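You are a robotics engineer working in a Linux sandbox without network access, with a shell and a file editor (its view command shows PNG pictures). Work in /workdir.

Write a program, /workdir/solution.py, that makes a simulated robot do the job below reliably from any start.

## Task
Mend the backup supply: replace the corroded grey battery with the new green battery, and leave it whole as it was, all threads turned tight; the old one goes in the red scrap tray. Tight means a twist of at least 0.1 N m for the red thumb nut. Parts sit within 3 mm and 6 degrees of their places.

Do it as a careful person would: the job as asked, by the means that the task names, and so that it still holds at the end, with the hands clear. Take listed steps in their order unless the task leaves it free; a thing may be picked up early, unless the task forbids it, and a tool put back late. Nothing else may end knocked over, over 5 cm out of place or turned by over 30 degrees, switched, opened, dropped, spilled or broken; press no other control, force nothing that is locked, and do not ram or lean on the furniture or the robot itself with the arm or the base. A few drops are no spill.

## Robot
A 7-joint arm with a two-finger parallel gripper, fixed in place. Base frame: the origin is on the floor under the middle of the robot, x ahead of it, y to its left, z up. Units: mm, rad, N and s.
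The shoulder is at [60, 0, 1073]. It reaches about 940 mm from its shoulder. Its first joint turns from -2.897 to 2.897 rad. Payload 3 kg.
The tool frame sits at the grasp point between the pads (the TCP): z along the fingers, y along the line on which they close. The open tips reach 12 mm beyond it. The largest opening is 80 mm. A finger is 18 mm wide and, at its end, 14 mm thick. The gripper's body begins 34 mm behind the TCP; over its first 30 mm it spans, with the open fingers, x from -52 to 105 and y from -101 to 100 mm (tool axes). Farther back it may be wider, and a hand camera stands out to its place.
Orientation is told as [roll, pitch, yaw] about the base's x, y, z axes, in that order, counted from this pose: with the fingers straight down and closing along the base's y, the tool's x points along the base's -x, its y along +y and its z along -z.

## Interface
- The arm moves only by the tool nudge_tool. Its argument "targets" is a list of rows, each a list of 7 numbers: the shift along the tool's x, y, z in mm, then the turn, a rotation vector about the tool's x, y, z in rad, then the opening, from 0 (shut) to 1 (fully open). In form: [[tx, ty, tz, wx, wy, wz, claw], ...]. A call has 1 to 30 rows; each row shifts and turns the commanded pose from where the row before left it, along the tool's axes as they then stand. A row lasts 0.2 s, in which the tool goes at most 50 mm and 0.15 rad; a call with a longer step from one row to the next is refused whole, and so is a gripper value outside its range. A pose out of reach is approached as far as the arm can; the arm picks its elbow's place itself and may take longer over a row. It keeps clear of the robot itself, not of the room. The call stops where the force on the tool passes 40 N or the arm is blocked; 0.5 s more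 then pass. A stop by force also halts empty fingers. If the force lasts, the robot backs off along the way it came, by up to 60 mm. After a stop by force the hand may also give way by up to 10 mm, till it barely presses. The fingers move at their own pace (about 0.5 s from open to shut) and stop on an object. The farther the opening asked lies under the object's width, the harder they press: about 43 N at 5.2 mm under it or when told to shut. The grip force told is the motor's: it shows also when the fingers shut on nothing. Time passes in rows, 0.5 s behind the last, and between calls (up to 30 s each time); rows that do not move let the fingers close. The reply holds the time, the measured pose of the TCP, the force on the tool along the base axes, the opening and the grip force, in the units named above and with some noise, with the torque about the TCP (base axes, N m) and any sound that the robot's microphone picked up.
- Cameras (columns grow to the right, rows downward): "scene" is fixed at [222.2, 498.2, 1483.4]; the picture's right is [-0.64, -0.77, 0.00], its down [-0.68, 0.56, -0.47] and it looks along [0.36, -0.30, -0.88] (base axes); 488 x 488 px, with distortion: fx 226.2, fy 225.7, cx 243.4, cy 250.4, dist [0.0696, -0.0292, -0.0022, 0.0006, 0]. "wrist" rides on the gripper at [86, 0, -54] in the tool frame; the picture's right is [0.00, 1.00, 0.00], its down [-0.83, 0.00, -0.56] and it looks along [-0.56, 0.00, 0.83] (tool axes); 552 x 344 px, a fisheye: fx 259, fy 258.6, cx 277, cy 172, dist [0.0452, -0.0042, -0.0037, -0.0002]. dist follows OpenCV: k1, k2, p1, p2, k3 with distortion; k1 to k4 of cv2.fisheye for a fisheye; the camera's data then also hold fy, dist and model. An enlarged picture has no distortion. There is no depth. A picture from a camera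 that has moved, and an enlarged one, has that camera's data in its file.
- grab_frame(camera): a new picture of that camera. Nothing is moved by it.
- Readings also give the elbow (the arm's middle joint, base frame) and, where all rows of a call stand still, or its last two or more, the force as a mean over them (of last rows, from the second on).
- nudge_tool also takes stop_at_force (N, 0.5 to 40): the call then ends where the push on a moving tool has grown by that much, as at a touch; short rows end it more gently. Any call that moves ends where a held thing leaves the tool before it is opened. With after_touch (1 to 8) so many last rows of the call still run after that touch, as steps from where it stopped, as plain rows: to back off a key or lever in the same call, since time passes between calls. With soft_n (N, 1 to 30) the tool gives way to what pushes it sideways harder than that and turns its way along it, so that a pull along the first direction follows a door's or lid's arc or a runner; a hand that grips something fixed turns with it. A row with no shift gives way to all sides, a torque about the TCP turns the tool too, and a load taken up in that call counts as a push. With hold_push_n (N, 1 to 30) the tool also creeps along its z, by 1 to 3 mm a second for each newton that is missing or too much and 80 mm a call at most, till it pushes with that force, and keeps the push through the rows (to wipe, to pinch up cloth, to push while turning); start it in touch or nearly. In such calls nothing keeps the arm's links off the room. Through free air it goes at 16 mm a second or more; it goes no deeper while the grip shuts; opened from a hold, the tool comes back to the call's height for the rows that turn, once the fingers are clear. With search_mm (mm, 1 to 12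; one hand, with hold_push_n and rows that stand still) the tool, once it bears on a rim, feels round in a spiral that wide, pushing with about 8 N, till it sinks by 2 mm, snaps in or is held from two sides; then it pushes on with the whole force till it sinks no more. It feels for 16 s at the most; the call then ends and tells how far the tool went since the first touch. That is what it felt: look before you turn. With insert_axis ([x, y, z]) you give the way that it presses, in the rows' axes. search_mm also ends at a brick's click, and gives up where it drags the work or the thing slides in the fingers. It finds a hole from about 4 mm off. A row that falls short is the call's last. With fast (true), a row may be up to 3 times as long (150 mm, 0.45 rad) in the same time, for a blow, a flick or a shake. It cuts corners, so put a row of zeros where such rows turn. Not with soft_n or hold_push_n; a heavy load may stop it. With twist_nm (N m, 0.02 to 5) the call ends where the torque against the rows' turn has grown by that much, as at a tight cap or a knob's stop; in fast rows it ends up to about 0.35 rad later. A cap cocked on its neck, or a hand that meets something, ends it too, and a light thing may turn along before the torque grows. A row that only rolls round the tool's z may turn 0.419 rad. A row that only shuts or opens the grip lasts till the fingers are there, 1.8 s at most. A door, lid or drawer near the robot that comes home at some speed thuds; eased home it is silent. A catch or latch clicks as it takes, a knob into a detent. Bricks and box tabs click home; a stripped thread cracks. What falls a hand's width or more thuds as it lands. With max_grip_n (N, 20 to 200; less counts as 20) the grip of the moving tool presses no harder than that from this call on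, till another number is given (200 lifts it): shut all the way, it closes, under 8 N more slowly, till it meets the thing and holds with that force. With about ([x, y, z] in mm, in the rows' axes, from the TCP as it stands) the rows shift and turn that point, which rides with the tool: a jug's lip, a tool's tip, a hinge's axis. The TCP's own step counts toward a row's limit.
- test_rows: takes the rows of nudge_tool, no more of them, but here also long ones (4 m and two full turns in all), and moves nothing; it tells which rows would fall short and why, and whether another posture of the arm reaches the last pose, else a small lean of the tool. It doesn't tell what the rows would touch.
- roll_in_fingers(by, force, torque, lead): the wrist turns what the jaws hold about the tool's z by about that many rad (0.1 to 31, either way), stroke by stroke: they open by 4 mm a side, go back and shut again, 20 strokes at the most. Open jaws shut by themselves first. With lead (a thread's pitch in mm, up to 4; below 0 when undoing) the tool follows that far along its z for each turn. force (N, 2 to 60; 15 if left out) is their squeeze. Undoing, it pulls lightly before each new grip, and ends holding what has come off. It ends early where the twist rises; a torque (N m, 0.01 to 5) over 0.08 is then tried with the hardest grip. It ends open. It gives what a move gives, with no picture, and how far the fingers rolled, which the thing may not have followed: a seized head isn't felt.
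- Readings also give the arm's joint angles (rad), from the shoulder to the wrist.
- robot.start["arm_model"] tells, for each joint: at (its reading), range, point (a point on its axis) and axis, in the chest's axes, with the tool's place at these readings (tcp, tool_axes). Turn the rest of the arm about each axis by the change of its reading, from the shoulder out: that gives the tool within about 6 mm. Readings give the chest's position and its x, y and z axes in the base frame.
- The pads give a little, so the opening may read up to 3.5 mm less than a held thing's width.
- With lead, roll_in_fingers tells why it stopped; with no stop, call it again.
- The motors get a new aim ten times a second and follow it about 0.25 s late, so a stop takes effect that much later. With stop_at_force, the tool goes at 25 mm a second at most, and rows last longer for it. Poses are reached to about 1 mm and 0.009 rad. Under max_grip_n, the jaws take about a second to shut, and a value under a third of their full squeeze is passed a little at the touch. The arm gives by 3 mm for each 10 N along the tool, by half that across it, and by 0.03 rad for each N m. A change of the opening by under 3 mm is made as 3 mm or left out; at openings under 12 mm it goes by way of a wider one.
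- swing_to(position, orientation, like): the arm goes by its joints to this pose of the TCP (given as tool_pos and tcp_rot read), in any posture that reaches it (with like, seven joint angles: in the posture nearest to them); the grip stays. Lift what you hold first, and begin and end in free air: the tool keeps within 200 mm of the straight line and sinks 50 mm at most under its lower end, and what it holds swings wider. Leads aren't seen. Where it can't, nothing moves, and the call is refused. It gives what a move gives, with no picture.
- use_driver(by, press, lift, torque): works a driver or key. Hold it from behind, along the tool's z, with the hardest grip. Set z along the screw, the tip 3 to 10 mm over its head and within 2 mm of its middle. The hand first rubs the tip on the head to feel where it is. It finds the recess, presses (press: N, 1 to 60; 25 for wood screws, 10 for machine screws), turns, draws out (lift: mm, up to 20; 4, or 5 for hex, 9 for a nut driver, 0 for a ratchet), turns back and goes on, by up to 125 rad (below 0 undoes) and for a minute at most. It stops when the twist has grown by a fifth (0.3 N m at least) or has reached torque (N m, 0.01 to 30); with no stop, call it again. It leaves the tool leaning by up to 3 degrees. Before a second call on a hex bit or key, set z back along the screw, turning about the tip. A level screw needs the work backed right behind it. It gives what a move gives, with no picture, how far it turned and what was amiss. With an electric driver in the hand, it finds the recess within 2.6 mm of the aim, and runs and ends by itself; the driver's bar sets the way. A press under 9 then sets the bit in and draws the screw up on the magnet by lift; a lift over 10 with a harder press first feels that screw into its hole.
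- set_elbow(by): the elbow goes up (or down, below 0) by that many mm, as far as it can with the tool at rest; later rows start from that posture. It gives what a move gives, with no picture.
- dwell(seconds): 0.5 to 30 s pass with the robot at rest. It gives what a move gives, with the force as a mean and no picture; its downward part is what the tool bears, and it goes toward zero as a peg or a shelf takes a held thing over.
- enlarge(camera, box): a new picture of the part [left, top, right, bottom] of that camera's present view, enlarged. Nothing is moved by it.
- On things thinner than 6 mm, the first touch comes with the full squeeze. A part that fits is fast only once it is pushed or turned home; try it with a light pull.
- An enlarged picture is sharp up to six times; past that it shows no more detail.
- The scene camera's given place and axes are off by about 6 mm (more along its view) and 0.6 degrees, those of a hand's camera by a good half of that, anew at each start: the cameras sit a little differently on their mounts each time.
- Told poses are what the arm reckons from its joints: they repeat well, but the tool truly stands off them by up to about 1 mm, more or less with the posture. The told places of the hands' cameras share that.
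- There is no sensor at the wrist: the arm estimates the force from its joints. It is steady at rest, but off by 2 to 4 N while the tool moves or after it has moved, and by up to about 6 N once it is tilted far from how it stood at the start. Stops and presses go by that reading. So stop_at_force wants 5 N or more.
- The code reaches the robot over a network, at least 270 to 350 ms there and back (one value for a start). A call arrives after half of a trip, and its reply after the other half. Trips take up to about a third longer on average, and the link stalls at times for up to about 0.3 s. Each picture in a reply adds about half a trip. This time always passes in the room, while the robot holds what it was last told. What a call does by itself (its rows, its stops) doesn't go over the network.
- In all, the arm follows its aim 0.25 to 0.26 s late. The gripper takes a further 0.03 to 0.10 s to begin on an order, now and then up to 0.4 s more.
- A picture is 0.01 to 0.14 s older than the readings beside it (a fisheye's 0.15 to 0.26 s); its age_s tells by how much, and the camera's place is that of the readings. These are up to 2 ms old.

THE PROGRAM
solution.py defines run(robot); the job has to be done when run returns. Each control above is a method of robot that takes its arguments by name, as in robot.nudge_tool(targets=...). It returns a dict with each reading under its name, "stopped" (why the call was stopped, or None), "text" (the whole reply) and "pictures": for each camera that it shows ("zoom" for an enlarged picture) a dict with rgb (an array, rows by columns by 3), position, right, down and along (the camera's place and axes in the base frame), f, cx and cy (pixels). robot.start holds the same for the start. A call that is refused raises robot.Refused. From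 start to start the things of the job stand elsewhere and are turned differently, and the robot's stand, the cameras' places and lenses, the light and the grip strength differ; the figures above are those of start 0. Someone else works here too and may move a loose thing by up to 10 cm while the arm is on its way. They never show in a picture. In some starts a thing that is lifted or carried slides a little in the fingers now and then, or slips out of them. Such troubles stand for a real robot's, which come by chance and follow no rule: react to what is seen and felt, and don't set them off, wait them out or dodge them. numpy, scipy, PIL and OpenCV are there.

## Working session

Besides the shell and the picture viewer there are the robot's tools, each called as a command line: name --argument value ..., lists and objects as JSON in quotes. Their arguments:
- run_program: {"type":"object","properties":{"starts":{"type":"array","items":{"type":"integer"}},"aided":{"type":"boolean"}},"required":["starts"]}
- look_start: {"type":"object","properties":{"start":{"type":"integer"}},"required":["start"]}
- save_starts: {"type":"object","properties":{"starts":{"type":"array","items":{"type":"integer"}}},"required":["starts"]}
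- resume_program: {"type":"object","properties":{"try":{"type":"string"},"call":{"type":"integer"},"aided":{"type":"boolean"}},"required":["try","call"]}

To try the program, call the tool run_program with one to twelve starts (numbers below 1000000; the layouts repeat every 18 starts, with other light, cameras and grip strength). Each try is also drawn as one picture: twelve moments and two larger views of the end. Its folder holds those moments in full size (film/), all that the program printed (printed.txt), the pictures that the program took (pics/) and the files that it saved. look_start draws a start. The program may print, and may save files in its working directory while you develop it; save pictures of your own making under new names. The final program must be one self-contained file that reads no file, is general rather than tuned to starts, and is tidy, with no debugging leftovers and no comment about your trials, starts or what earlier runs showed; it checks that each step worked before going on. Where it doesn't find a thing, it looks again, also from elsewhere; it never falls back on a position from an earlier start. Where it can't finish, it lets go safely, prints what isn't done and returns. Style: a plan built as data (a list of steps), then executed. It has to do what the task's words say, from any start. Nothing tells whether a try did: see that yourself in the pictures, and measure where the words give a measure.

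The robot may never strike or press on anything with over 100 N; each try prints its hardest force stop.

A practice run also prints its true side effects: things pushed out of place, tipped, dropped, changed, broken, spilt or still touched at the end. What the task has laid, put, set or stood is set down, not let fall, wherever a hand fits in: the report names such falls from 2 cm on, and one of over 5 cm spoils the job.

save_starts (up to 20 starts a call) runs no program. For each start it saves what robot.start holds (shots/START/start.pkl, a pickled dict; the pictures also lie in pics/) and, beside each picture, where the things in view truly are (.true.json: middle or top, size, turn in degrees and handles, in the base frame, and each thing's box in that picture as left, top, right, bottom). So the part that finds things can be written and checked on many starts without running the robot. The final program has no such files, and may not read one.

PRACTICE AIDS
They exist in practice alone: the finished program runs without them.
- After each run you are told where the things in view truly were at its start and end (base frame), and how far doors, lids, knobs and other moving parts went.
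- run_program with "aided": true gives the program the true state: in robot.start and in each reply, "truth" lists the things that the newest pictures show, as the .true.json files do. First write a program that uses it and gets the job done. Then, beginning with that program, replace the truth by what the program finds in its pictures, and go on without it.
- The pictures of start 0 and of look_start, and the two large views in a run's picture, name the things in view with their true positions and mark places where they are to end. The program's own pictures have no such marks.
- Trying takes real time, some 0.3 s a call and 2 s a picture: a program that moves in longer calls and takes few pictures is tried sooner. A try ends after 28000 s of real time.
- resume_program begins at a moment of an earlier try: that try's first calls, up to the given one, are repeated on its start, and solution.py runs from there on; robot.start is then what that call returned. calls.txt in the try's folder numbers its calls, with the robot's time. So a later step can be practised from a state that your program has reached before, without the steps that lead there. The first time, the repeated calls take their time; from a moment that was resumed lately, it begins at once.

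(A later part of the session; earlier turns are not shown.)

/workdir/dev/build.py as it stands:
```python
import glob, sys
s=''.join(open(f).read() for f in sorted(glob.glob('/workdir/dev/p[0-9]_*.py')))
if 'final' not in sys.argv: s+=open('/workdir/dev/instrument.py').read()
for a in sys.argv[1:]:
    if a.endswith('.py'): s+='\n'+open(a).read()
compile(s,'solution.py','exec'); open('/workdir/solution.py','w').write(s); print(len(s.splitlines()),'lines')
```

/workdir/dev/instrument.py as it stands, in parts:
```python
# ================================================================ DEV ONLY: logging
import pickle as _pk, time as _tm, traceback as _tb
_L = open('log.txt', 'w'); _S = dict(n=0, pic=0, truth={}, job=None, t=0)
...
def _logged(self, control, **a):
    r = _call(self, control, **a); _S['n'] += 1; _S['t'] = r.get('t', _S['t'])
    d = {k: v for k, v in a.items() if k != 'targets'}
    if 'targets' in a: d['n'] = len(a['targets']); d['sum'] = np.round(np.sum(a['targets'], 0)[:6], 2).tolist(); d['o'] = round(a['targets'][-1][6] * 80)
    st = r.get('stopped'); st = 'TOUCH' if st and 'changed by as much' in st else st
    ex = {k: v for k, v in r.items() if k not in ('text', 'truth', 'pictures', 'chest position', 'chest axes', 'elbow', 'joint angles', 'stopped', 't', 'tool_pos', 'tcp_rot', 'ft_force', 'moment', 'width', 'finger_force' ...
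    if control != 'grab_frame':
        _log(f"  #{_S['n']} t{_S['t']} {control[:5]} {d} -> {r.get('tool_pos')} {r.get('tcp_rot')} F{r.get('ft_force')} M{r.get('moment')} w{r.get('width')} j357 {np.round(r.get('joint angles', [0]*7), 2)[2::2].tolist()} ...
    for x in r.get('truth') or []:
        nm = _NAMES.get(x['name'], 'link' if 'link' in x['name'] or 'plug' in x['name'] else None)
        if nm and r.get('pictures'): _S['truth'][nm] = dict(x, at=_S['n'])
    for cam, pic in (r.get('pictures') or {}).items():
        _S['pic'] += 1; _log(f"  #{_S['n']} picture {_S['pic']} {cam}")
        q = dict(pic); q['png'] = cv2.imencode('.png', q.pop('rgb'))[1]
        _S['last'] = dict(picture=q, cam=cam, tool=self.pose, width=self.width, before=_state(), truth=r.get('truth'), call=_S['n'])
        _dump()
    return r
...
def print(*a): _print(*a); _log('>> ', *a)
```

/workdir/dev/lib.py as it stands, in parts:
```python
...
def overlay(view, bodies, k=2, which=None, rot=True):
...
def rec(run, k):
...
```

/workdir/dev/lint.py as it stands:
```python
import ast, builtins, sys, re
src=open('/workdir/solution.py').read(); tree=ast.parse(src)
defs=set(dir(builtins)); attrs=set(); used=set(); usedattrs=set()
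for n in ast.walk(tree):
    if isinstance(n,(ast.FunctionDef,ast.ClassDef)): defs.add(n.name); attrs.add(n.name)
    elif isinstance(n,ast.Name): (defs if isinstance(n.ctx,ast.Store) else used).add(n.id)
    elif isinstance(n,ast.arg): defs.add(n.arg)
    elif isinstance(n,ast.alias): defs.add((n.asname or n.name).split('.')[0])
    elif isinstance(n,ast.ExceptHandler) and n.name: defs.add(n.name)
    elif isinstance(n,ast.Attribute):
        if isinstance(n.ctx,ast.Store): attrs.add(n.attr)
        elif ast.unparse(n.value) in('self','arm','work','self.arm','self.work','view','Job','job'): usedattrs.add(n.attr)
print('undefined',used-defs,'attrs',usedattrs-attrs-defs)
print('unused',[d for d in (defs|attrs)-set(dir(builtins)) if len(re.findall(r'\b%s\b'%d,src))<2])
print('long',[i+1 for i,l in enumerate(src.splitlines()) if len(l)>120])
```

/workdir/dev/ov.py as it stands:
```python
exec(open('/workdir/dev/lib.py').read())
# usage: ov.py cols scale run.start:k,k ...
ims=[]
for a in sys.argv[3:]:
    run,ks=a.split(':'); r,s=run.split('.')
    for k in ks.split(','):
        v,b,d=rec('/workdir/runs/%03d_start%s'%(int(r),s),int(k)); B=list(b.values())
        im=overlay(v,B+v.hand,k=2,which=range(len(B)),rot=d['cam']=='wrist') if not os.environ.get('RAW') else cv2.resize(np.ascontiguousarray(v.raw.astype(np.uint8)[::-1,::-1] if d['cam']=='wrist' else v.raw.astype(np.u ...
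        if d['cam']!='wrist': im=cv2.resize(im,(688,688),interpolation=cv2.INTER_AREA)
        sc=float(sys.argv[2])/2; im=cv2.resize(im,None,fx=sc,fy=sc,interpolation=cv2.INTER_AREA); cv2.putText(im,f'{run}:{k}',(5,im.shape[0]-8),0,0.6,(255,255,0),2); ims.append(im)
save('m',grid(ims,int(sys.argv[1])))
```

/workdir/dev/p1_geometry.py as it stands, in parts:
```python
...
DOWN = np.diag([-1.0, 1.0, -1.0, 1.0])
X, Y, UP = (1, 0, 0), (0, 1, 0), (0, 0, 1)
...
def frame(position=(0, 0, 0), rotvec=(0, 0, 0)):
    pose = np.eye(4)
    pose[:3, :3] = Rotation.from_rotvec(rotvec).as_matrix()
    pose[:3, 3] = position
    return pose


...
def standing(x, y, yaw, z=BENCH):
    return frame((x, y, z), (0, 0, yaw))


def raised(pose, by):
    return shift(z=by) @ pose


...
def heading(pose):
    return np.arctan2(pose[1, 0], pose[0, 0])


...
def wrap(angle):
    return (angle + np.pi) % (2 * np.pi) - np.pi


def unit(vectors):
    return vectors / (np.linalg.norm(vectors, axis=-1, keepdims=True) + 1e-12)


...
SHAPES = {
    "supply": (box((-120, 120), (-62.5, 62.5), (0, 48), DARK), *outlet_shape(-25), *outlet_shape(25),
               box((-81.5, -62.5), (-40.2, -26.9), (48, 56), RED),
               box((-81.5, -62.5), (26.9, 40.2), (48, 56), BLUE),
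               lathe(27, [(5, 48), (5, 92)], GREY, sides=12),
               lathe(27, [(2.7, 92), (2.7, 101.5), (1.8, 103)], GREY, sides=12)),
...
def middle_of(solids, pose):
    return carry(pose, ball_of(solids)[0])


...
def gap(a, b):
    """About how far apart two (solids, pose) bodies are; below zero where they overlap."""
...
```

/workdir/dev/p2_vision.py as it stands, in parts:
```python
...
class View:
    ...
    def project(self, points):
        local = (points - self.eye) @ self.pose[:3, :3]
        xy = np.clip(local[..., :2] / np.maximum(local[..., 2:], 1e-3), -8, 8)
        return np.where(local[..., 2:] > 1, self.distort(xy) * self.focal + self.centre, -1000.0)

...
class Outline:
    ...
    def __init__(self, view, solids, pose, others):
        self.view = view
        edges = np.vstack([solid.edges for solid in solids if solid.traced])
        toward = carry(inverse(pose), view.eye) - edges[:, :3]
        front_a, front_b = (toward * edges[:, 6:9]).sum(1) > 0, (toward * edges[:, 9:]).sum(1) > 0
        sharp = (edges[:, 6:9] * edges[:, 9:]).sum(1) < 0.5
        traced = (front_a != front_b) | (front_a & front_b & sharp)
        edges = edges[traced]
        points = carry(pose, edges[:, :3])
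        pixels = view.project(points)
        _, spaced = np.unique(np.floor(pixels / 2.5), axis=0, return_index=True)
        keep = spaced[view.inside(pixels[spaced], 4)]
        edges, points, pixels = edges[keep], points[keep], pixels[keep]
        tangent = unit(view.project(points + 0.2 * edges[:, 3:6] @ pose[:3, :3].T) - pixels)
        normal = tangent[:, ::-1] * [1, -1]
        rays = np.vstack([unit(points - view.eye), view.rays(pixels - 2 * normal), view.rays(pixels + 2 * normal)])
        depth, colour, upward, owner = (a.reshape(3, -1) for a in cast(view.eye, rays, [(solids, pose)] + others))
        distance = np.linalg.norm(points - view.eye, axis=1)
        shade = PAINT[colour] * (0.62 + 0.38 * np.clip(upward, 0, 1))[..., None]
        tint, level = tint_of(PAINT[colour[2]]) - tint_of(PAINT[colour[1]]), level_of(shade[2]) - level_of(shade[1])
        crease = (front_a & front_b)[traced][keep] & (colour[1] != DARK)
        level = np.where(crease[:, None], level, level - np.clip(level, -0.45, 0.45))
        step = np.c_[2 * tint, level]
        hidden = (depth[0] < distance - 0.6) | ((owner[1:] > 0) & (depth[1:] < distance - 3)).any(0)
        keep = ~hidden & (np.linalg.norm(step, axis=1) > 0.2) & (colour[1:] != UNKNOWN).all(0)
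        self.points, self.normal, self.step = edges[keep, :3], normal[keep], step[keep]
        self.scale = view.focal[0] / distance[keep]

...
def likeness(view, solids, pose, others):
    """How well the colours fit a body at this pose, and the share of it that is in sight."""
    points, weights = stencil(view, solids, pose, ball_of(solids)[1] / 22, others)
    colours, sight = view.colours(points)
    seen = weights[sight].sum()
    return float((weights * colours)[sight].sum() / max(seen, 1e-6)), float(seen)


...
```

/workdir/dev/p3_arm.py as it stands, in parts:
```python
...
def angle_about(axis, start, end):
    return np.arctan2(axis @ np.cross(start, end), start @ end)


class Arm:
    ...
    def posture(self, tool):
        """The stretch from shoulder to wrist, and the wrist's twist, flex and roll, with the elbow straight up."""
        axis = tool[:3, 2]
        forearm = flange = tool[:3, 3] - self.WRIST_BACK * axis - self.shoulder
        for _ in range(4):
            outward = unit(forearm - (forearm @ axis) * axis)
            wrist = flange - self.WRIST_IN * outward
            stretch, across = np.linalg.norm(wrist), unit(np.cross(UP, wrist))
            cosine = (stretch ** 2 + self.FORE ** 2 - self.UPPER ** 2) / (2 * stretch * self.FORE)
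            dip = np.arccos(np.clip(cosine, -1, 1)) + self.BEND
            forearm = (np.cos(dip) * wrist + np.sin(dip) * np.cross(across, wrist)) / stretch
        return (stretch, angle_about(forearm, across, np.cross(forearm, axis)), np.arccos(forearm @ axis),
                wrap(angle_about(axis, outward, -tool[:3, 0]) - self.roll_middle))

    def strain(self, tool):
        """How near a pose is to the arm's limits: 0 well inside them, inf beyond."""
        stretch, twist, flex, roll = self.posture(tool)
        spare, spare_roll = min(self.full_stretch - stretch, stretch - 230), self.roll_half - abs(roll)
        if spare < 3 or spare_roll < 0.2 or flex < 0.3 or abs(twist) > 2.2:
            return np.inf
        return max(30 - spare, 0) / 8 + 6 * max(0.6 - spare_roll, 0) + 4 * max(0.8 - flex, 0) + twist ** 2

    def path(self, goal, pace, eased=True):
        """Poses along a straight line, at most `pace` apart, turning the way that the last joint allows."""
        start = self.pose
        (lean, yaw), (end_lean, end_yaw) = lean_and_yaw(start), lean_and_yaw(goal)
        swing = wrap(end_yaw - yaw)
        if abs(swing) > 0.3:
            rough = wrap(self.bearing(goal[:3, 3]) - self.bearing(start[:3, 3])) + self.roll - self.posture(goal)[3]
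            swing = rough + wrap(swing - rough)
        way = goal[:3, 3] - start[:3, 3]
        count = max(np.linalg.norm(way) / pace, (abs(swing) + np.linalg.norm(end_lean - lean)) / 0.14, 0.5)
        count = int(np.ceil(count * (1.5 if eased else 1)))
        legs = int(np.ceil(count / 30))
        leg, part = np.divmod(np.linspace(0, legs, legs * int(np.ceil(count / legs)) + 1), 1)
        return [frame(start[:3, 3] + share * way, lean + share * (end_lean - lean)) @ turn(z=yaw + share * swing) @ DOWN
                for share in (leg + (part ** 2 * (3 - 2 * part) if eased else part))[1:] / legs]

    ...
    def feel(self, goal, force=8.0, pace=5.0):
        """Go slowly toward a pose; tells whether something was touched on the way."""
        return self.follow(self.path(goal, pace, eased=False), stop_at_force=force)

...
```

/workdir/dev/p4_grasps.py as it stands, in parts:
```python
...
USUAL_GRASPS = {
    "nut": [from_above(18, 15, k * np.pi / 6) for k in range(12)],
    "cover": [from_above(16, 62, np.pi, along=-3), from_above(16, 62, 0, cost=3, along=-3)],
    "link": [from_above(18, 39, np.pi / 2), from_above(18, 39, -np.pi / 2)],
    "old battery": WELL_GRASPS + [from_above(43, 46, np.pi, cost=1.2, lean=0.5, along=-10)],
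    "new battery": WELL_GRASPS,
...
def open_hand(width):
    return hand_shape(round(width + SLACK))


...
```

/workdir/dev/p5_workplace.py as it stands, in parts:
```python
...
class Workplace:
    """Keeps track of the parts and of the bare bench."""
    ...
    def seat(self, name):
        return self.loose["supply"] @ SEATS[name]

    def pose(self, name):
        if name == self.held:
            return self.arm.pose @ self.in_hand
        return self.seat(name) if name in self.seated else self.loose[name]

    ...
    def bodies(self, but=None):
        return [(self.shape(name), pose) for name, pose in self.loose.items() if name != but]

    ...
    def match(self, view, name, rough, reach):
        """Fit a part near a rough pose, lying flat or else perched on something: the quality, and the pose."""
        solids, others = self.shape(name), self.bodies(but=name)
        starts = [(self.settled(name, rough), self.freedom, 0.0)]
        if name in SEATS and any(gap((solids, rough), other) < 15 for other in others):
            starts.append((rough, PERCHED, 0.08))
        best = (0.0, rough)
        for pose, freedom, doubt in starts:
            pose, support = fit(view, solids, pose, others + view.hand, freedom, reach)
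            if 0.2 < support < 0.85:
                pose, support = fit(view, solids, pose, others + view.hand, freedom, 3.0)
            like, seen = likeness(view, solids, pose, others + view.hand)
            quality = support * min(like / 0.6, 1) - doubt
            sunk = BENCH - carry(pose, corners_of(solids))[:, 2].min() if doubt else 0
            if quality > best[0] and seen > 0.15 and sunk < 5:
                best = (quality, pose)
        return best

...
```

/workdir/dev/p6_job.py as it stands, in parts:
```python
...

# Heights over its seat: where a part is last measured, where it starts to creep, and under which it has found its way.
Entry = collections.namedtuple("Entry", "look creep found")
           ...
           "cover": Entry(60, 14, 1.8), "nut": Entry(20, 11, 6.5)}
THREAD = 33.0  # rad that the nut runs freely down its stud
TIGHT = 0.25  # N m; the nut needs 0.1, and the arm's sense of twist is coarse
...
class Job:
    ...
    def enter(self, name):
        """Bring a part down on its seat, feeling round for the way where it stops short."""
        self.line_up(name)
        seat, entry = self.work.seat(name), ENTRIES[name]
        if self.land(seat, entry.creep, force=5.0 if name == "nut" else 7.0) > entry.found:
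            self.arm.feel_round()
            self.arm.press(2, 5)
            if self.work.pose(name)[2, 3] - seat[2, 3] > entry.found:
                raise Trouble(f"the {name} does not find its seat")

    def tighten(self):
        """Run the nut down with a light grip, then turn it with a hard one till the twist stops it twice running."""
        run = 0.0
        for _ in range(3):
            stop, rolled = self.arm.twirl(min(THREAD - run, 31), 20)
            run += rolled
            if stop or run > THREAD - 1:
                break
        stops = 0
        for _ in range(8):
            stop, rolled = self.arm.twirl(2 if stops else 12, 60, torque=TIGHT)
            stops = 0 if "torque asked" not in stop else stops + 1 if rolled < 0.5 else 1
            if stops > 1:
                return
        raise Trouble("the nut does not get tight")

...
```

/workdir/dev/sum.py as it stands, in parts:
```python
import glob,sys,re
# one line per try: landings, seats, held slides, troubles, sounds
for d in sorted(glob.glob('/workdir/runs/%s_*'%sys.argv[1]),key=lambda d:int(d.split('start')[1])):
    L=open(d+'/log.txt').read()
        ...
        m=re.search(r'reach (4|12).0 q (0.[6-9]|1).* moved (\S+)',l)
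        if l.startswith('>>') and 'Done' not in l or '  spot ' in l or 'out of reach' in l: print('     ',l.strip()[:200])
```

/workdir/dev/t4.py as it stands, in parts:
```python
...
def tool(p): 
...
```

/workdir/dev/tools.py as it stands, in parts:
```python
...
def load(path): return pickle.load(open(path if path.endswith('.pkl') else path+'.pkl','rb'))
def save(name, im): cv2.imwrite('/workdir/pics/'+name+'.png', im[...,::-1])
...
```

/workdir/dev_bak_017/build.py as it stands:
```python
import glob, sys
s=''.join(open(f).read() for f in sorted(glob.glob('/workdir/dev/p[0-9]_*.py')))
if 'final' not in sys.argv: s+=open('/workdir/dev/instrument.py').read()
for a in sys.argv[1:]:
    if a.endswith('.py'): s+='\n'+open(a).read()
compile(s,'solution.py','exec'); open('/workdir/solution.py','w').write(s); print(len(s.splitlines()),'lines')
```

```bash
cd /workdir && sed -i "s/ or 'out of reach' in l: print/ or 'out of reach' in l and 'set_e' not in l: print/" dev/sum.py && sed -i "s/^import pickle as _pk, time as _tm, traceback as _tb/import pickle as _pk, time as _tm, traceback as _tb, warnings as _w\n_w.simplefilter('ignore'); np.set_printoptions(suppress=True)/; s/and 'allow' not in k and/and 'allow' not in k and control != 'set_elbow' and/" dev/instrument.py && grep -A12 "== pull" /tmp/fake3/log.txt | cut -c1-220 | head -8; cat > /tmp/t.py <<'EOF'
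exec(open('/workdir/dev/lib.py').read())
class R: start=load('shots/3/start')
a=Arm(R); w=Workplace(a); st=load(sorted(glob.glob('/tmp/fake3/state*.pkl'))[-2]); print(st['seated'],st['held'])
for k,v in st.items(): setattr(w,k,v)
for g in USUAL_GRASPS['link']:
    t=w.seat('link')@g.tool; print(t[:3,3],a.posture(t),a.strain(t),[gap((open_hand(18),t),b) for b in w.bodies()])
EOF
python3 /tmp/t.py; grep "cover" runs/026_start{1,8}/log.txt | grep "held\|match" | cut -d: -f2 | cut -c1-170; grep -B2 -A6 -m1 "match old" runs/026_start1/log.txt | cut -c1-170; python3 dev/ov.py 2 1 26.1:$(grep -B3 -m1 "match old" runs/026_start1/log.txt | grep -o "picture [0-9]*" | tail -1 | cut -d' ' -f2)
```

```text
== pull out the link (call 52, t 52)
      grasp link [0.0 1.5 38.8|0.0 18.0 90.0] w18 posture [ 3.7697e+02 -4.0000e-02  7.4000e-01  7.4000e-01] (0.3s)
  #53 t53 nudge {'n': 22, 'sum': [298.61, 109.08, 35.53, -0.21, 0.18, 1.69], 'o': 34} -> [468.8, -85.4, 893.5] [0.0, 0.314, -0.122] FNone MNone w34.0 j357 [0.0, 0.0, -0.05]  
  #54 t54 nudge {'n': 1, 'sum': [0.0, 0.0, -0.0, -0.0, 0.0, 0.0], 'o': 38} -> [468.8, -85.4, 893.5] [0.0, 0.314, -0.122] FNone MNone w38.0 j357 [0.0, 0.0, -0.05]  
  #55 picture 16 wrist
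      match supply reach 4.0 q 1.00 sups 100 [437.0 -154.0 740.0|0.0 0.0 -97.0] moved 0.13  (0.1s)
  #56 t56 nudge {'stop_at_force': 8.0, 'n': 9, 'sum': [0.06, 0.02, 41.93, -0.0, 0.0, 0.0], 'o': 38} -> [455.9, -83.8, 853.6] [0.0, 0.314, -0.122] FNone MNone w38.0 j357 [0.0, 0.0, -0.05]  
  #57 picture 17 wrist
frozenset({'old battery'}) link
[445.70154881 -82.56580453 827.19844938] (np.float64(309.02022562681543), np.float64(0.000503971149427336), np.float64(0.29299833090430855), np.float64(0.6964868548052414)) inf [np.float64(3.9000000000000483), np.float64(53.579279038408224), np.float64(84.2787263749349), np.float64(156.8549976157902), np.float64(182.23025837805105)]
[445.70154881 -82.56580453 827.19844938] (np.float64(309.02022562681543), np.float64(0.000503971149427336), np.float64(0.29299833090430855), np.float64(-2.445105798784552)) inf [np.float64(3.9000000000000483), np.float64(20.77569166878893), np.float64(49.455597501273104), np.float64(108.96146220941498), np.float64(137.2279350162356)]
      held cover seen True sups 50/53/53/53/46/4 tool in part [-2.9 0.3 61.2|-0.0 0.1 180.0] err 1.2 -0.4 -0.8 yaw -0.1 tilt 0
      match cover reach 4.0 q 0.86 sups 86 [40.0 719.8 740.0|-0.0 -0.0 -30.0] moved 0.62 err 1.0 -1.2 0.5 yaw -0.0 tilt 0 (0.0s)
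      match cover reach 4.0 q 0.90 sups 90 [39.9 719.9 740.0|-0.0 -0.0 -30.0] moved 0.16 err 0.9 -1.1 0.5 yaw -0.0 tilt 0 (0.1s)
      match cover reach 4.0 q 0.82 sups 81/82 [39.8 719.8 740.2|-0.0 -0.0 -30.0] moved 0.26 err 0.8 -1.2 0.7 yaw -0.0 tilt 0 (0.1s)
      held cover seen True sups 35/80/80/81 tool in part [-3.4 0.7 68.0|-0.1 0.1 -179.8] err 0.9 -1.4 -0.2 yaw -0.2 tilt 0
      held cover seen True sups 36/64/64/65 tool in part [-2.2 -0.8 61.3|0.1 -0.2 180.0] err 0.8 -0.7 0.6 yaw 0.1 tilt 1
      match cover reach 4.0 q 0.88 sups 88 [721.0 220.3 740.4|0.0 0.0 -150.0] moved 0.61 err 1.0 -0.7 0.9 yaw 0.0 tilt 0 (0.0s)
      match cover reach 4.0 q 0.92 sups 92 [720.8 220.0 740.0|-0.0 0.0 -150.0] moved 0.56 err 0.8 -1.0 0.5 yaw 0.0 tilt 0 (0.0s)
      match cover reach 4.0 q 0.84 sups 84/84 [720.8 220.2 740.1|-0.0 0.0 -149.9] moved 0.29 err 0.8 -0.8 0.6 yaw 0.1 tilt 0 (0.1s)
      held cover seen True sups 84/84/83/83 tool in part [-3.1 -0.3 61.7|0.0 0.1 -180.0] err -0.2 -0.7 0.0 yaw -0.2 tilt 0
      match tray reach 4.0 q 0.81 sups 81/81 [644.3 456.8 739.8|0.0 0.0 134.7] moved 0.41 err 1.3 -3.2 0.1 yaw 179.7 tilt 0 (0.1s)
  #102 picture 24 wrist
      match old battery reach 4.0 q 0.58 sups 62/61/79/80 [641.3 455.2 739.0|0.3 -0.4 -120.3] moved 6.22 err 4.2 0.5 -4.7 yaw -0.3 tilt 0 (0.2s)
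      match old battery reach 12.0 q 0.58 sups 60/60/81/80 [641.3 455.3 739.0|0.3 -0.4 -120.3] moved 9.19 err 4.2 0.6 -4.7 yaw -0.3 tilt 0 (0.2s)
      match old battery reach 12.0 q 0.34 sups 44/44/64/65 [641.5 457.2 737.1|1.5 -0.7 60.0] moved 11.59 err 5.0 1.6 -6.6 yaw -180.0 tilt 0 (0.2s)
      match old battery reach 12.0 q 0.09 sups 22/18 [720.1 646.4 740.0|-0.0 -0.0 -60.2] moved 14.12 err 83.0 191.4 -3.7 yaw 59.8 tilt 0 (0.1s)
      match old battery reach 12.0 q 0.09 sups 19 [668.0 635.7 740.0|-0.0 -0.0 -139.8] moved 5.81 err 31.0 180.7 -3.7 yaw -19.8 tilt 0 (0.0s)
      match old battery reach 12.0 q 0.60 sups 57/57/79/81 [641.5 455.4 738.8|0.5 -0.3 -120.3] moved 6.61 err 4.4 0.6 -4.9 yaw -0.3 tilt 0 (0.2s)
      match old battery reach 12.0 q 0.00 sups 0/0 [243.4 504.8 760.3|-0.0 0.0 -40.0] moved 0.00 err -393.6 49.7 16.6 yaw 80.0 tilt 0 (0.0s)
```

View /workdir/pics/m.png

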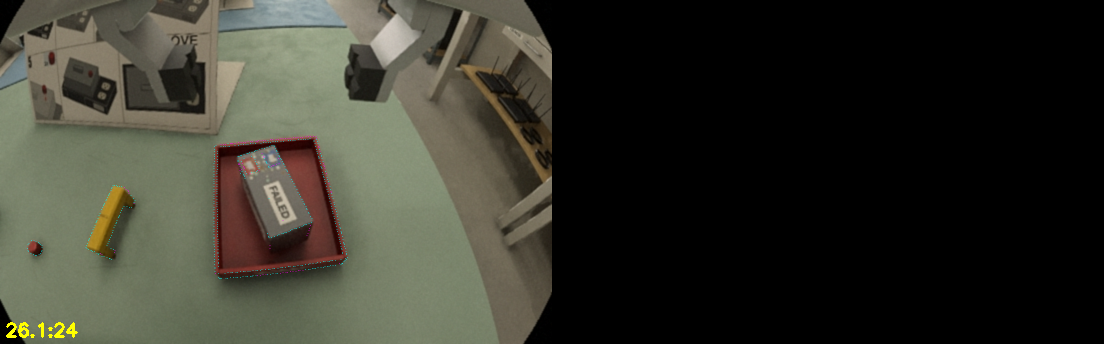

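```bash
cd /workdir && python3 - <<'EOF'
p='dev/p3_arm.py'; s=open(p).read()
a=s.index('        forearm = flange = tool'); b=s.index('    def path(self')
s=s[:a]+'''        flange = tool[:3, 3] - self.WRIST_BACK * axis - self.shoulder
        hinge = unit(np.cross(UP, flange))
        for _ in range(5):
            wrist = flange - self.WRIST_IN * np.cross(axis, hinge)
            stretch, across = np.linalg.norm(wrist), unit(np.cross(UP, wrist))
            cosine = (stretch ** 2 + self.FORE ** 2 - self.UPPER ** 2) / (2 * stretch * self.FORE)
            dip = np.arccos(np.clip(cosine, -1, 1)) + self.BEND
            forearm = (np.cos(dip) * wrist + np.sin(dip) * np.cross(across, wrist)) / stretch
            normal = np.cross(forearm, axis)
            hinge = unit(normal * np.sign(normal @ across) + 0.02 * across)
        return (stretch, angle_about(forearm, across, hinge), angle_about(hinge, forearm, axis),
                wrap(angle_about(axis, hinge, tool[:3, 1]) - self.roll_middle))

    def strain(self, tool):
        """How near a pose is to the arm's limits: 0 well inside them, inf beyond."""
        stretch, twist, flex, roll = self.posture(tool)
        spare, spare_roll = min(self.full_stretch - stretch, stretch - 230), self.roll_half - abs(roll)
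        if spare < 3 or spare_roll < 0.2 or flex < -0.4:
            return np.inf
        return max(30 - spare, 0) / 8 + 6 * max(0.6 - spare_roll, 0) + 2 * max(0.5 - flex, 0) + twist ** 2

'''+s[b:]
open(p,'w').write(s)
EOF
cat > /tmp/t.py <<'EOF'
exec(open('/workdir/dev/lib.py').read())
class R: start=load('shots/3/start')
a=Arm(R); print(np.round(a.posture(a.pose),2),a.roll,R.start['joint angles'])
for r in (380,450,600):
  print(r,[np.round(a.posture(frame((r+60,0,800),l)@DOWN),2).tolist() for l in ((0,-.3,0),(0,.3,0),(.3,0,0),(1.15,0,0),(0,1.15,0))])
v,b,d=rec('runs/026_start1',24); P=b['old battery'][1]; P=standing(637.6,454.2,heading(P),744); B=[(SHAPES['old battery'],P),b['tray']]
im=overlay(v,B,k=7,which=[0],rot=False); c=(v.project(middle_of(*B[0]))*7).astype(int); im1=im[c[1]-420:c[1]+420,c[0]-330:c[0]+330]
print(likeness(v,*B[0],B[1:]))
save('m',im1)
EOF
python3 /tmp/t.py
```

```text
[ 3.5946e+02  0.0000e+00  1.1000e+00 -7.0000e-02] 0.10840000000000005 [-0.471, -0.579, -0.346, 2.573, -0.208, 1.124, -0.677]
380 [[255.77, 0.0, -0.32, 0.79], [360.65, 0.0, 0.63, 0.79], [323.86, 0.84, 0.39, -0.03], [406.14, 1.06, 1.26, -0.55], [544.01, 0.0, 1.67, 0.79]]
450 [[321.26, 0.0, -0.19, 0.79], [430.11, 0.0, 0.73, 0.79], [386.18, 0.71, 0.46, 0.1], [462.26, 1.08, 1.29, -0.44], [612.77, 0.0, 1.83, 0.79]]
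600 [[466.04, 0.0, 0.08, 0.79], [579.38, 0.0, 1.0, 0.79], [525.63, 0.5, 0.65, 0.33], [586.69, 1.09, 1.37, -0.2], [760.89, 0.0, 2.37, 0.79]]
(0.4586554765701294, 1.0)
```

View /workdir/pics/m.png

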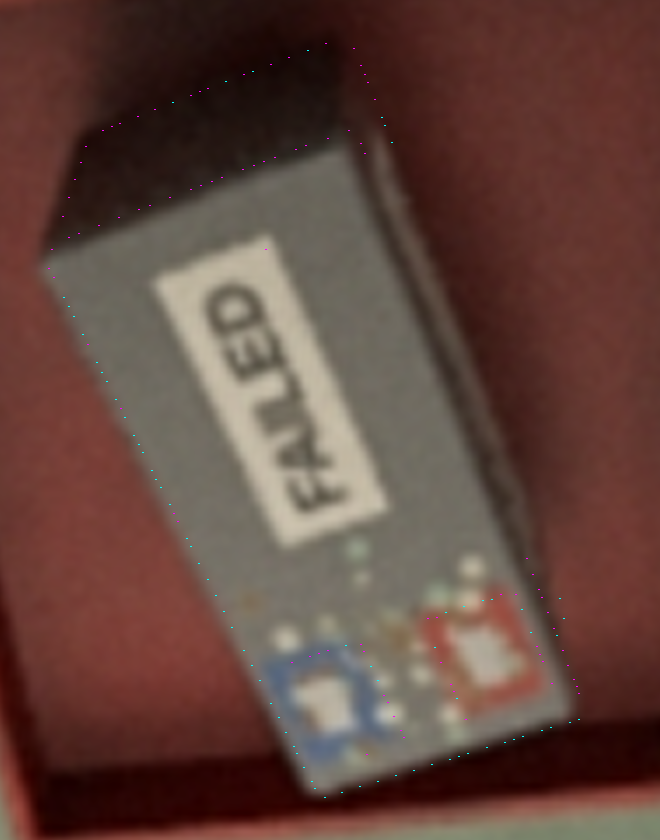

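```bash
cd /workdir && python3 - <<'EOF'
p='dev/p2_vision.py'; s=open(p).read()
s=s.replace('''        level = np.where(crease[:, None], level, level - np.clip(level, -0.45, 0.45))
''','''        same_light = (owner[1:] == 0).all(0) & (np.abs(upward[1] - upward[2]) < 0.05)
        level = np.where((crease | same_light)[:, None], level, level - np.clip(level, -0.45, 0.45))
''')
open(p,'w').write(s)
p='dev/p5_workplace.py'; s=open(p).read()
s=s.replace("min(like / 0.6, 1)","min(like / 0.5, 1)")
open(p,'w').write(s)
p='dev/p6_job.py'; s=open(p).read()
a=s.index('# Heights over its seat'); b=s.index('THREAD =')
s=s[:a]+'''# Heights over its seat: where a part is last measured, where it starts to creep, and over which a stop means
# that it has to feel round for the way, or is stuck.
Entry = collections.namedtuple("Entry", "look creep short stuck")
ENTRIES = {"new battery": Entry(42, 32, 3.0, 6.0), "link": Entry(25, 11, 3.5, 5.5),
           "cover": Entry(60, 14, 2.0, 5.5), "nut": Entry(20, 11, 6.5, 6.5)}
'''+s[b:]
s=s.replace("else 7.0) > entry.found:","else 7.0) > entry.short:").replace("seat[2, 3] > entry.found:","seat[2, 3] > entry.stuck:")
open(p,'w').write(s)
EOF
cat > /tmp/t.py <<'EOF'
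exec(open('/workdir/dev/lib.py').read())
import re
class R: start=load('shots/3/start')
for run in ('026_start1','026_start8'):
  L=open(f'runs/{run}/log.txt').read()
  for k,n in re.findall(r'picture (\d+) wrist\n(?:      held.*\n)?      match (old battery|new battery|cover) reach 4',L):
    v,b,d=rec('runs/'+run,int(k)); w=Workplace(Arm(R))
    for a,x in d['before'].items(): setattr(w,a,x)
    q,P=w.match(v,n,w.loose[n],4.0); print(run,k,n,round(q,2),P[:3,3].round(1))
EOF
python3 /tmp/t.py; python3 dev/build.py;  python3 dev/fake.py 3 move:cover:120 2>&1 | tail -4 | sed 's/np.float64//g'
```

```text
026_start1 15 cover 0.86 [ 40.  719.8 740. ]
026_start1 24 old battery 0.68 [637.9 452.6 743.8]
026_start1 25 new battery 0.78 [275.  802.9 739.8]
026_start1 26 new battery 0.97 [274.7 802.8 740.2]
026_start1 28 new battery 0.98 [260.1 680.7 740. ]
026_start1 29 new battery 1.0 [259.3 680.8 740.3]
026_start1 30 new battery 0.97 [259.1 680.9 740.4]
026_start1 39 cover 0.91 [ 39.9 719.9 740. ]
026_start1 40 cover 0.83 [ 39.8 719.8 740.2]
026_start1 49 old battery 0.68 [638.1 452.8 743.9]
026_start8 15 cover 0.88 [721.  220.3 740.4]
026_start8 24 old battery 0.79 [ 632.  -431.9  743.7]
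026_start8 25 new battery 0.99 [558.5  96.7 740. ]
026_start8 26 new battery 0.98 [558.4  96.5 740.2]
026_start8 35 cover 0.92 [720.8 220.  740. ]
026_start8 36 cover 0.84 [720.8 220.2 740.1]
026_start8 45 old battery 0.79 [ 632.2 -432.   743.8]
1581 lines
MOVED cover
Done: the new battery is in, the supply is closed, and the old battery is in the scrap tray.
3 calls 180 cpu 32 {'cover': (0.4), 'nut': (0.2), 'link': (0.0), 'old battery': (264.4), 'new battery': (0.2)} 38.0 {'nut': 2, 'cover': 2, 'link': 2, 'old battery': 1, 'new battery': 1}
```

```bash
cd /workdir && python3 - <<'EOF'
p='dev/p6_job.py'; s=open(p).read()
s=s.replace('''                break
        stops = 0
''','''                break
        shallow = self.arm.pose[2, 3] - (self.work.seat("nut") @ USUAL_GRASPS["nut"][0].tool)[2, 3]
        if shallow > 3:
            self.arm.feel(raised(self.arm.pose, 1.5 - shallow), pace=1.5)
        stops = 0
''')
open(p,'w').write(s)
EOF
python3 dev/build.py; python3 dev/fake.py 6 2>&1 | tail -3 | sed 's/np.float64//g'
```

```text
1584 lines
Done: the new battery is in, the supply is closed, and the old battery is in the scrap tray.
6 calls 175 cpu 21 {'cover': (0.3), 'nut': (0.2), 'link': (0.0), 'old battery': (335.2), 'new battery': (0.2)} 38.0 {'nut': 2, 'cover': 2, 'link': 2, 'old battery': 1, 'new battery': 1}
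```

run_program --starts '[18,20,21,23,24,27,29,30,31,33,34,35]' --aided true

```text
start 18: the program ran to its end; ended at 815 s after 206 calls; force stops 0; side effects: none; picture: runs/027_start18/film.png
truly, at the start (base frame, mm): small backup supply middle [617.0, 304.0, 791.0], turned -85.0 degrees; new green battery middle [463.0, 614.0, 766.0], turned -69.0 degrees; battery cover middle [615.0, 334.0, 820.0], turned -85.0 degrees; red thumb nut middle [619.0, 277.0, 842.0], turned -85.0 degrees; red scrap tray top [891.0, 212.0, 744.0], turned 135.0 degrees; blue key switch middle [308.0, 654.0, 752.0], turned -45.0 degrees; red key switch middle [276.0, 686.0, 752.0], turned -45.0 degrees; green play keycap middle [354.0, 700.0, 745.0], turned -45.0 degrees
truly, at the end (base frame, mm): small backup supply middle [616.0, 304.0, 791.0], turned -86.0 degrees; battery cover middle [615.0, 334.0, 820.0], turned -86.0 degrees; red thumb nut middle [619.0, 277.0, 842.0], turned 58.0 degrees; corroded grey battery middle [873.0, 208.0, 770.0], turned 15.0 degrees; red scrap tray top [891.0, 212.0, 744.0], turned 135.0 degrees; red scrap tray middle [891.0, 212.0, 752.0], turned -45.0 degrees; leaflet middle [961.0, 441.0, 873.0], turned -42.0 degrees
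Done: the new battery is in, the supply is closed, and the old battery is in the scrap tray.

start 20: the program ran to its end; ended at 829 s after 246 calls; force stops 0; side effects: none; picture: runs/027_start20/film.png
truly, at the start (base frame, mm): small backup supply middle [513.0, 428.0, 791.0], turned -33.0 degrees; new green battery middle [460.0, 721.0, 766.0], turned -32.0 degrees; battery cover middle [487.0, 444.0, 820.0], turned -33.0 degrees; red thumb nut middle [535.0, 413.0, 842.0], turned -33.0 degrees; red scrap tray top [785.0, 247.0, 744.0], turned 135.0 degrees
truly, at the end (base frame, mm): small backup supply middle [513.0, 428.0, 791.0], turned -33.0 degrees; battery cover middle [487.0, 444.0, 820.0], turned -33.0 degrees; red thumb nut middle [536.0, 413.0, 842.0], turned -68.0 degrees; corroded grey battery middle [786.0, 248.0, 770.0], turned 15.0 degrees; red scrap tray top [785.0, 247.0, 744.0], turned 135.0 degrees; red scrap tray middle [785.0, 247.0, 752.0], turned -45.0 degrees; leaflet middle [846.0, 545.0, 873.0], turned -44.0 degrees
Done: the new battery is in, the supply is closed, and the old battery is in the scrap tray.

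start 21: the program ran to its end; ended at 856 s after 243 calls; force stops 0; side effects: none; picture: runs/027_start21/film.png
truly, at the start (base frame, mm): small backup supply middle [437.0, -153.0, 791.0], turned -97.0 degrees; new green battery middle [608.0, 52.0, 766.0], turned -53.0 degrees; battery cover middle [440.0, -124.0, 820.0], turned -97.0 degrees; red thumb nut middle [433.0, -180.0, 842.0], turned -97.0 degrees; red scrap tray top [622.0, -307.0, 744.0], turned 18.0 degrees; blue key switch middle [580.0, 295.0, 752.0], turned -90.0 degrees; red key switch middle [580.0, 340.0, 752.0], turned -90.0 degrees; yellow key switch middle [580.0, 385.0, 752.0], turned -90.0 degrees; green play keycap middle [645.0, 295.0, 745.0], turned -90.0 degrees; grey skip keycap middle [645.0, 340.0, 745.0], turned -90.0 degrees; brown key switch middle [580.0, 430.0, 752.0], turned -90.0 degrees; white back keycap middle [645.0, 385.0, 745.0], turned -90.0 degrees; plain silver knob middle [705.0, 295.0, 748.0], turned -90.0 degrees; gold thumb nut middle [705.0, 340.0, 747.0], turned -90.0 degrees; orange pause keycap middle [645.0, 430.0, 745.0], turned -90.0 degrees; plain silver knob middle [705.0, 385.0, 748.0], turned -90.0 degrees
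truly, at the end (base frame, mm): small backup supply middle [436.0, -153.0, 791.0], turned -97.0 degrees; battery cover middle [440.0, -123.0, 820.0], turned -97.0 degrees; red thumb nut middle [432.0, -180.0, 842.0], turned -134.0 degrees; corroded grey battery middle [623.0, -306.0, 770.0], turned 123.0 degrees; red scrap tray top [622.0, -307.0, 744.0], turned 18.0 degrees; red scrap tray middle [622.0, -307.0, 752.0], turned -162.0 degrees
Tried to lift off the cover, but the part has slipped out of the fingers.
Tried to put the cover on, but the part has slipped out of the fingers.
Done: the new battery is in, the supply is closed, and the old battery is in the scrap tray.

start 23: the program ran to its end; ended at 682 s after 238 calls; force stops 0; side effects: none; picture: runs/027_start23/film.png
truly, at the start (base frame, mm): small backup supply middle [564.0, 380.0, 791.0], turned -46.0 degrees; new green battery middle [633.0, 548.0, 766.0], turned 176.0 degrees; battery cover middle [543.0, 401.0, 820.0], turned -46.0 degrees; red thumb nut middle [583.0, 360.0, 842.0], turned -46.0 degrees; red scrap tray top [891.0, 283.0, 744.0], turned 135.0 degrees; blue key switch middle [308.0, 725.0, 752.0], turned -45.0 degrees
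truly, at the end (base frame, mm): small backup supply middle [564.0, 379.0, 791.0], turned -46.0 degrees; battery cover middle [543.0, 401.0, 820.0], turned -46.0 degrees; red thumb nut middle [604.0, 331.0, 795.0], turned 97.0 degrees; corroded grey battery middle [874.0, 278.0, 770.0], turned 15.0 degrees; red scrap tray top [891.0, 283.0, 744.0], turned 135.0 degrees; red scrap tray middle [891.0, 283.0, 752.0], turned -45.0 degrees
Tried to put the cover on, but the part has slipped out of the fingers.
Tried to turn the thumb nut on tight, but the part has slipped out of the fingers.
Tried to turn the thumb nut on tight, but the nut lies where the fingers cannot get at it.
Tried to turn the thumb nut on tight, but the nut lies where the fingers cannot get at it.
Tried to turn the thumb nut on tight, but the nut lies where the fingers cannot get at it.
Tried to turn the thumb nut on tight, but the nut lies where the fingers cannot get at it.
Not done: turn the thumb nut on tight; make sure of the old battery in the tray; take the hand clear.

start 24: the program ran to its end; ended at 608 s after 201 calls; force stops 0; side effects: none; picture: runs/027_start24/film.png
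truly, at the start (base frame, mm): small backup supply middle [494.0, -168.0, 791.0], turned -94.0 degrees; new green battery middle [702.0, 64.0, 766.0], turned 132.0 degrees; battery cover middle [497.0, -138.0, 820.0], turned -94.0 degrees; red thumb nut middle [492.0, -195.0, 842.0], turned -94.0 degrees; red scrap tray top [680.0, -430.0, 744.0], turned 90.0 degrees; blue key switch middle [580.0, 295.0, 752.0], turned -90.0 degrees; red key switch middle [580.0, 340.0, 752.0], turned -90.0 degrees; green play keycap middle [645.0, 295.0, 745.0], turned -90.0 degrees; yellow key switch middle [580.0, 385.0, 752.0], turned -90.0 degrees; grey skip keycap middle [645.0, 340.0, 745.0], turned -90.0 degrees; plain silver knob middle [705.0, 295.0, 748.0], turned -90.0 degrees; white back keycap middle [645.0, 385.0, 745.0], turned -90.0 degrees; gold thumb nut middle [705.0, 340.0, 747.0], turned -90.0 degrees; brown key switch middle [580.0, 430.0, 752.0], turned -90.0 degrees; plain silver knob middle [705.0, 385.0, 748.0], turned -90.0 degrees; orange pause keycap middle [645.0, 430.0, 745.0], turned -90.0 degrees
truly, at the end (base frame, mm): small backup supply middle [493.0, -167.0, 791.0], turned -95.0 degrees; battery cover middle [496.0, -137.0, 820.0], turned -95.0 degrees; red thumb nut middle [610.0, -137.0, 747.0], turned -79.0 degrees; corroded grey battery middle [670.0, -414.0, 770.0], turned -180.0 degrees; red scrap tray top [680.0, -430.0, 744.0], turned 90.0 degrees; red scrap tray middle [680.0, -430.0, 752.0], turned -90.0 degrees; leaflet middle [942.0, -173.0, 873.0], turned -97.0 degrees
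Tried to put the new battery in, but the part has slipped out of the fingers.
Tried to turn the thumb nut on tight, but the nut lies where the fingers cannot get at it.
Tried to turn the thumb nut on tight, but the nut lies where the fingers cannot get at it.
Tried to turn the thumb nut on tight, but the nut lies where the fingers cannot get at it.
Tried to turn the thumb nut on tight, but the nut lies where the fingers cannot get at it.
Tried to turn the thumb nut on tight, but the nut lies where the fingers cannot get at it.
Not done: turn the thumb nut on tight; make sure of the old battery in the tray; take the hand clear.

start 27: the program ran to its end; ended at 778 s after 215 calls; force stops 0; side effects: none; picture: runs/027_start27/film.png
truly, at the start (base frame, mm): small backup supply middle [158.0, 471.0, 791.0], turned 6.0 degrees; new green battery middle [223.0, 693.0, 766.0], turned 24.0 degrees; battery cover middle [128.0, 467.0, 820.0], turned 6.0 degrees; red thumb nut middle [184.0, 474.0, 842.0], turned 6.0 degrees; red scrap tray top [380.0, 680.0, 744.0], turned -180.0 degrees
truly, at the end (base frame, mm): small backup supply middle [158.0, 470.0, 791.0], turned 6.0 degrees; battery cover middle [128.0, 467.0, 820.0], turned 6.0 degrees; red thumb nut middle [184.0, 473.0, 842.0], turned -32.0 degrees; corroded grey battery middle [380.0, 680.0, 770.0], turned 60.0 degrees; red scrap tray top [380.0, 680.0, 744.0], turned 180.0 degrees; red scrap tray middle [380.0, 680.0, 752.0], turned 0.0 degrees
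Done: the new battery is in, the supply is closed, and the old battery is in the scrap tray.

start 29: the program ran to its end; ended at 886 s after 259 calls; force stops 0; side effects: none; picture: runs/027_start29/film.png
truly, at the start (base frame, mm): small backup supply middle [458.0, 455.0, 791.0], turned -75.0 degrees; new green battery middle [464.0, 687.0, 766.0], turned 122.0 degrees; battery cover middle [450.0, 484.0, 820.0], turned -75.0 degrees; red thumb nut middle [465.0, 429.0, 842.0], turned -75.0 degrees; red scrap tray top [785.0, 318.0, 744.0], turned 135.0 degrees
truly, at the end (base frame, mm): small backup supply middle [457.0, 454.0, 791.0], turned -75.0 degrees; battery cover middle [450.0, 483.0, 820.0], turned -75.0 degrees; red thumb nut middle [464.0, 428.0, 842.0], turned 39.0 degrees; corroded grey battery middle [786.0, 319.0, 770.0], turned 15.0 degrees; red scrap tray top [785.0, 318.0, 744.0], turned 135.0 degrees; red scrap tray middle [785.0, 318.0, 752.0], turned -45.0 degrees
Tried to put the new battery in, but the part has slipped out of the fingers.
Tried to turn the thumb nut on tight, but the fingers missed the nut.
Done: the new battery is in, the supply is closed, and the old battery is in the scrap tray.

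start 30: the program ran to its end; ended at 736 s after 208 calls; force stops 0; side effects: none; picture: runs/027_start30/film.png
truly, at the start (base frame, mm): small backup supply middle [523.0, 295.0, 791.0], turned -42.0 degrees; new green battery middle [533.0, 557.0, 766.0], turned 86.0 degrees; battery cover middle [500.0, 315.0, 820.0], turned -42.0 degrees; red thumb nut middle [543.0, 277.0, 842.0], turned -42.0 degrees; red scrap tray top [785.0, 318.0, 744.0], turned 135.0 degrees
truly, at the end (base frame, mm): small backup supply middle [523.0, 295.0, 791.0], turned -42.0 degrees; battery cover middle [500.0, 314.0, 820.0], turned -42.0 degrees; red thumb nut middle [543.0, 276.0, 842.0], turned 105.0 degrees; corroded grey battery middle [785.0, 318.0, 770.0], turned 15.0 degrees; red scrap tray top [785.0, 318.0, 744.0], turned 135.0 degrees; red scrap tray middle [785.0, 318.0, 752.0], turned -45.0 degrees
Done: the new battery is in, the supply is closed, and the old battery is in the scrap tray.

start 31: the program ran to its end; ended at 866 s after 223 calls; force stops 0; side effects: none; picture: runs/027_start31/film.png
truly, at the start (base frame, mm): small backup supply middle [514.0, 21.0, 791.0], turned -139.0 degrees; new green battery middle [712.0, 186.0, 766.0], turned -105.0 degrees; battery cover middle [537.0, 41.0, 820.0], turned -139.0 degrees; red thumb nut middle [494.0, 4.0, 842.0], turned -139.0 degrees; red scrap tray top [585.0, -242.0, 744.0], turned -93.0 degrees; red scrap tray middle [585.0, -242.0, 752.0], turned 87.0 degrees
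truly, at the end (base frame, mm): small backup supply middle [512.0, 22.0, 791.0], turned -139.0 degrees; battery cover middle [535.0, 42.0, 820.0], turned -139.0 degrees; red thumb nut middle [492.0, 4.0, 842.0], turned 2.0 degrees; corroded grey battery middle [585.0, -242.0, 770.0], turned 162.0 degrees; red scrap tray top [585.0, -242.0, 744.0], turned -93.0 degrees; red scrap tray middle [585.0, -242.0, 752.0], turned 87.0 degrees; blue key switch middle [580.0, 345.0, 752.0], turned -90.0 degrees; green play keycap middle [645.0, 345.0, 745.0], turned -90.0 degrees; red key switch middle [580.0, 390.0, 752.0], turned -90.0 degrees
Tried to put the cover on, but the part has slipped out of the fingers.
Done: the new battery is in, the supply is closed, and the old battery is in the scrap tray.

start 33: the program ran to its end; ended at 755 s after 202 calls; force stops 0; side effects: none; picture: runs/027_start33/film.png
truly, at the start (base frame, mm): small backup supply middle [378.0, -550.0, 791.0], turned -135.0 degrees; new green battery middle [537.0, -339.0, 766.0], turned 16.0 degrees; battery cover middle [399.0, -529.0, 820.0], turned -135.0 degrees; red thumb nut middle [359.0, -569.0, 842.0], turned -135.0 degrees; red scrap tray top [247.0, -714.0, 744.0], turned 45.0 degrees
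truly, at the end (base frame, mm): small backup supply middle [378.0, -550.0, 791.0], turned -136.0 degrees; battery cover middle [399.0, -530.0, 820.0], turned -136.0 degrees; red thumb nut middle [358.0, -569.0, 842.0], turned -174.0 degrees; corroded grey battery middle [246.0, -715.0, 770.0], turned 150.0 degrees; red scrap tray top [247.0, -714.0, 744.0], turned 45.0 degrees; red scrap tray middle [247.0, -714.0, 752.0], turned -135.0 degrees; leaflet middle [654.0, -622.0, 873.0], turned -153.0 degrees
Done: the new battery is in, the supply is closed, and the old battery is in the scrap tray.

start 34: the program ran to its end; ended at 795 s after 222 calls; force stops 0; side effects: none; picture: runs/027_start34/film.png
truly, at the start (base frame, mm): small backup supply middle [616.0, 493.0, 791.0], turned -23.0 degrees; new green battery middle [505.0, 661.0, 766.0], turned 30.0 degrees; battery cover middle [589.0, 505.0, 820.0], turned -23.0 degrees; red thumb nut middle [641.0, 482.0, 842.0], turned -23.0 degrees; red scrap tray top [820.0, 354.0, 744.0], turned 135.0 degrees
truly, at the end (base frame, mm): small backup supply middle [615.0, 493.0, 791.0], turned -23.0 degrees; battery cover middle [588.0, 505.0, 820.0], turned -23.0 degrees; red thumb nut middle [640.0, 482.0, 842.0], turned -58.0 degrees; corroded grey battery middle [821.0, 354.0, 770.0], turned 15.0 degrees; red scrap tray middle [820.0, 354.0, 752.0], turned -45.0 degrees; leaflet middle [908.0, 606.0, 873.0], turned -42.0 degrees
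Done: the new battery is in, the supply is closed, and the old battery is in the scrap tray.

start 35: the program ran to its end; ended at 813 s after 245 calls; force stops 0; side effects: none; picture: runs/027_start35/film.png
truly, at the start (base frame, mm): small backup supply middle [503.0, 35.0, 791.0], turned -81.0 degrees; new green battery middle [702.0, 202.0, 766.0], turned 161.0 degrees; battery cover middle [498.0, 64.0, 820.0], turned -81.0 degrees; red thumb nut middle [507.0, 8.0, 842.0], turned -81.0 degrees; red scrap tray top [625.0, -213.0, 744.0], turned 127.0 degrees; red scrap tray middle [625.0, -213.0, 752.0], turned -53.0 degrees
truly, at the end (base frame, mm): small backup supply middle [502.0, 35.0, 791.0], turned -81.0 degrees; battery cover middle [497.0, 64.0, 820.0], turned -81.0 degrees; red thumb nut middle [506.0, 8.0, 842.0], turned -117.0 degrees; corroded grey battery middle [625.0, -213.0, 770.0], turned -159.0 degrees; red scrap tray top [625.0, -213.0, 744.0], turned 127.0 degrees; red scrap tray middle [625.0, -213.0, 752.0], turned -53.0 degrees; blue key switch middle [580.0, 395.0, 752.0], turned -90.0 degrees
Tried to find the supply, but the supply is not where it was seen.
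Tried to find the supply, but the supply is not where it was seen.
Done: the new battery is in, the supply is closed, and the old battery is in the scrap tray.
```

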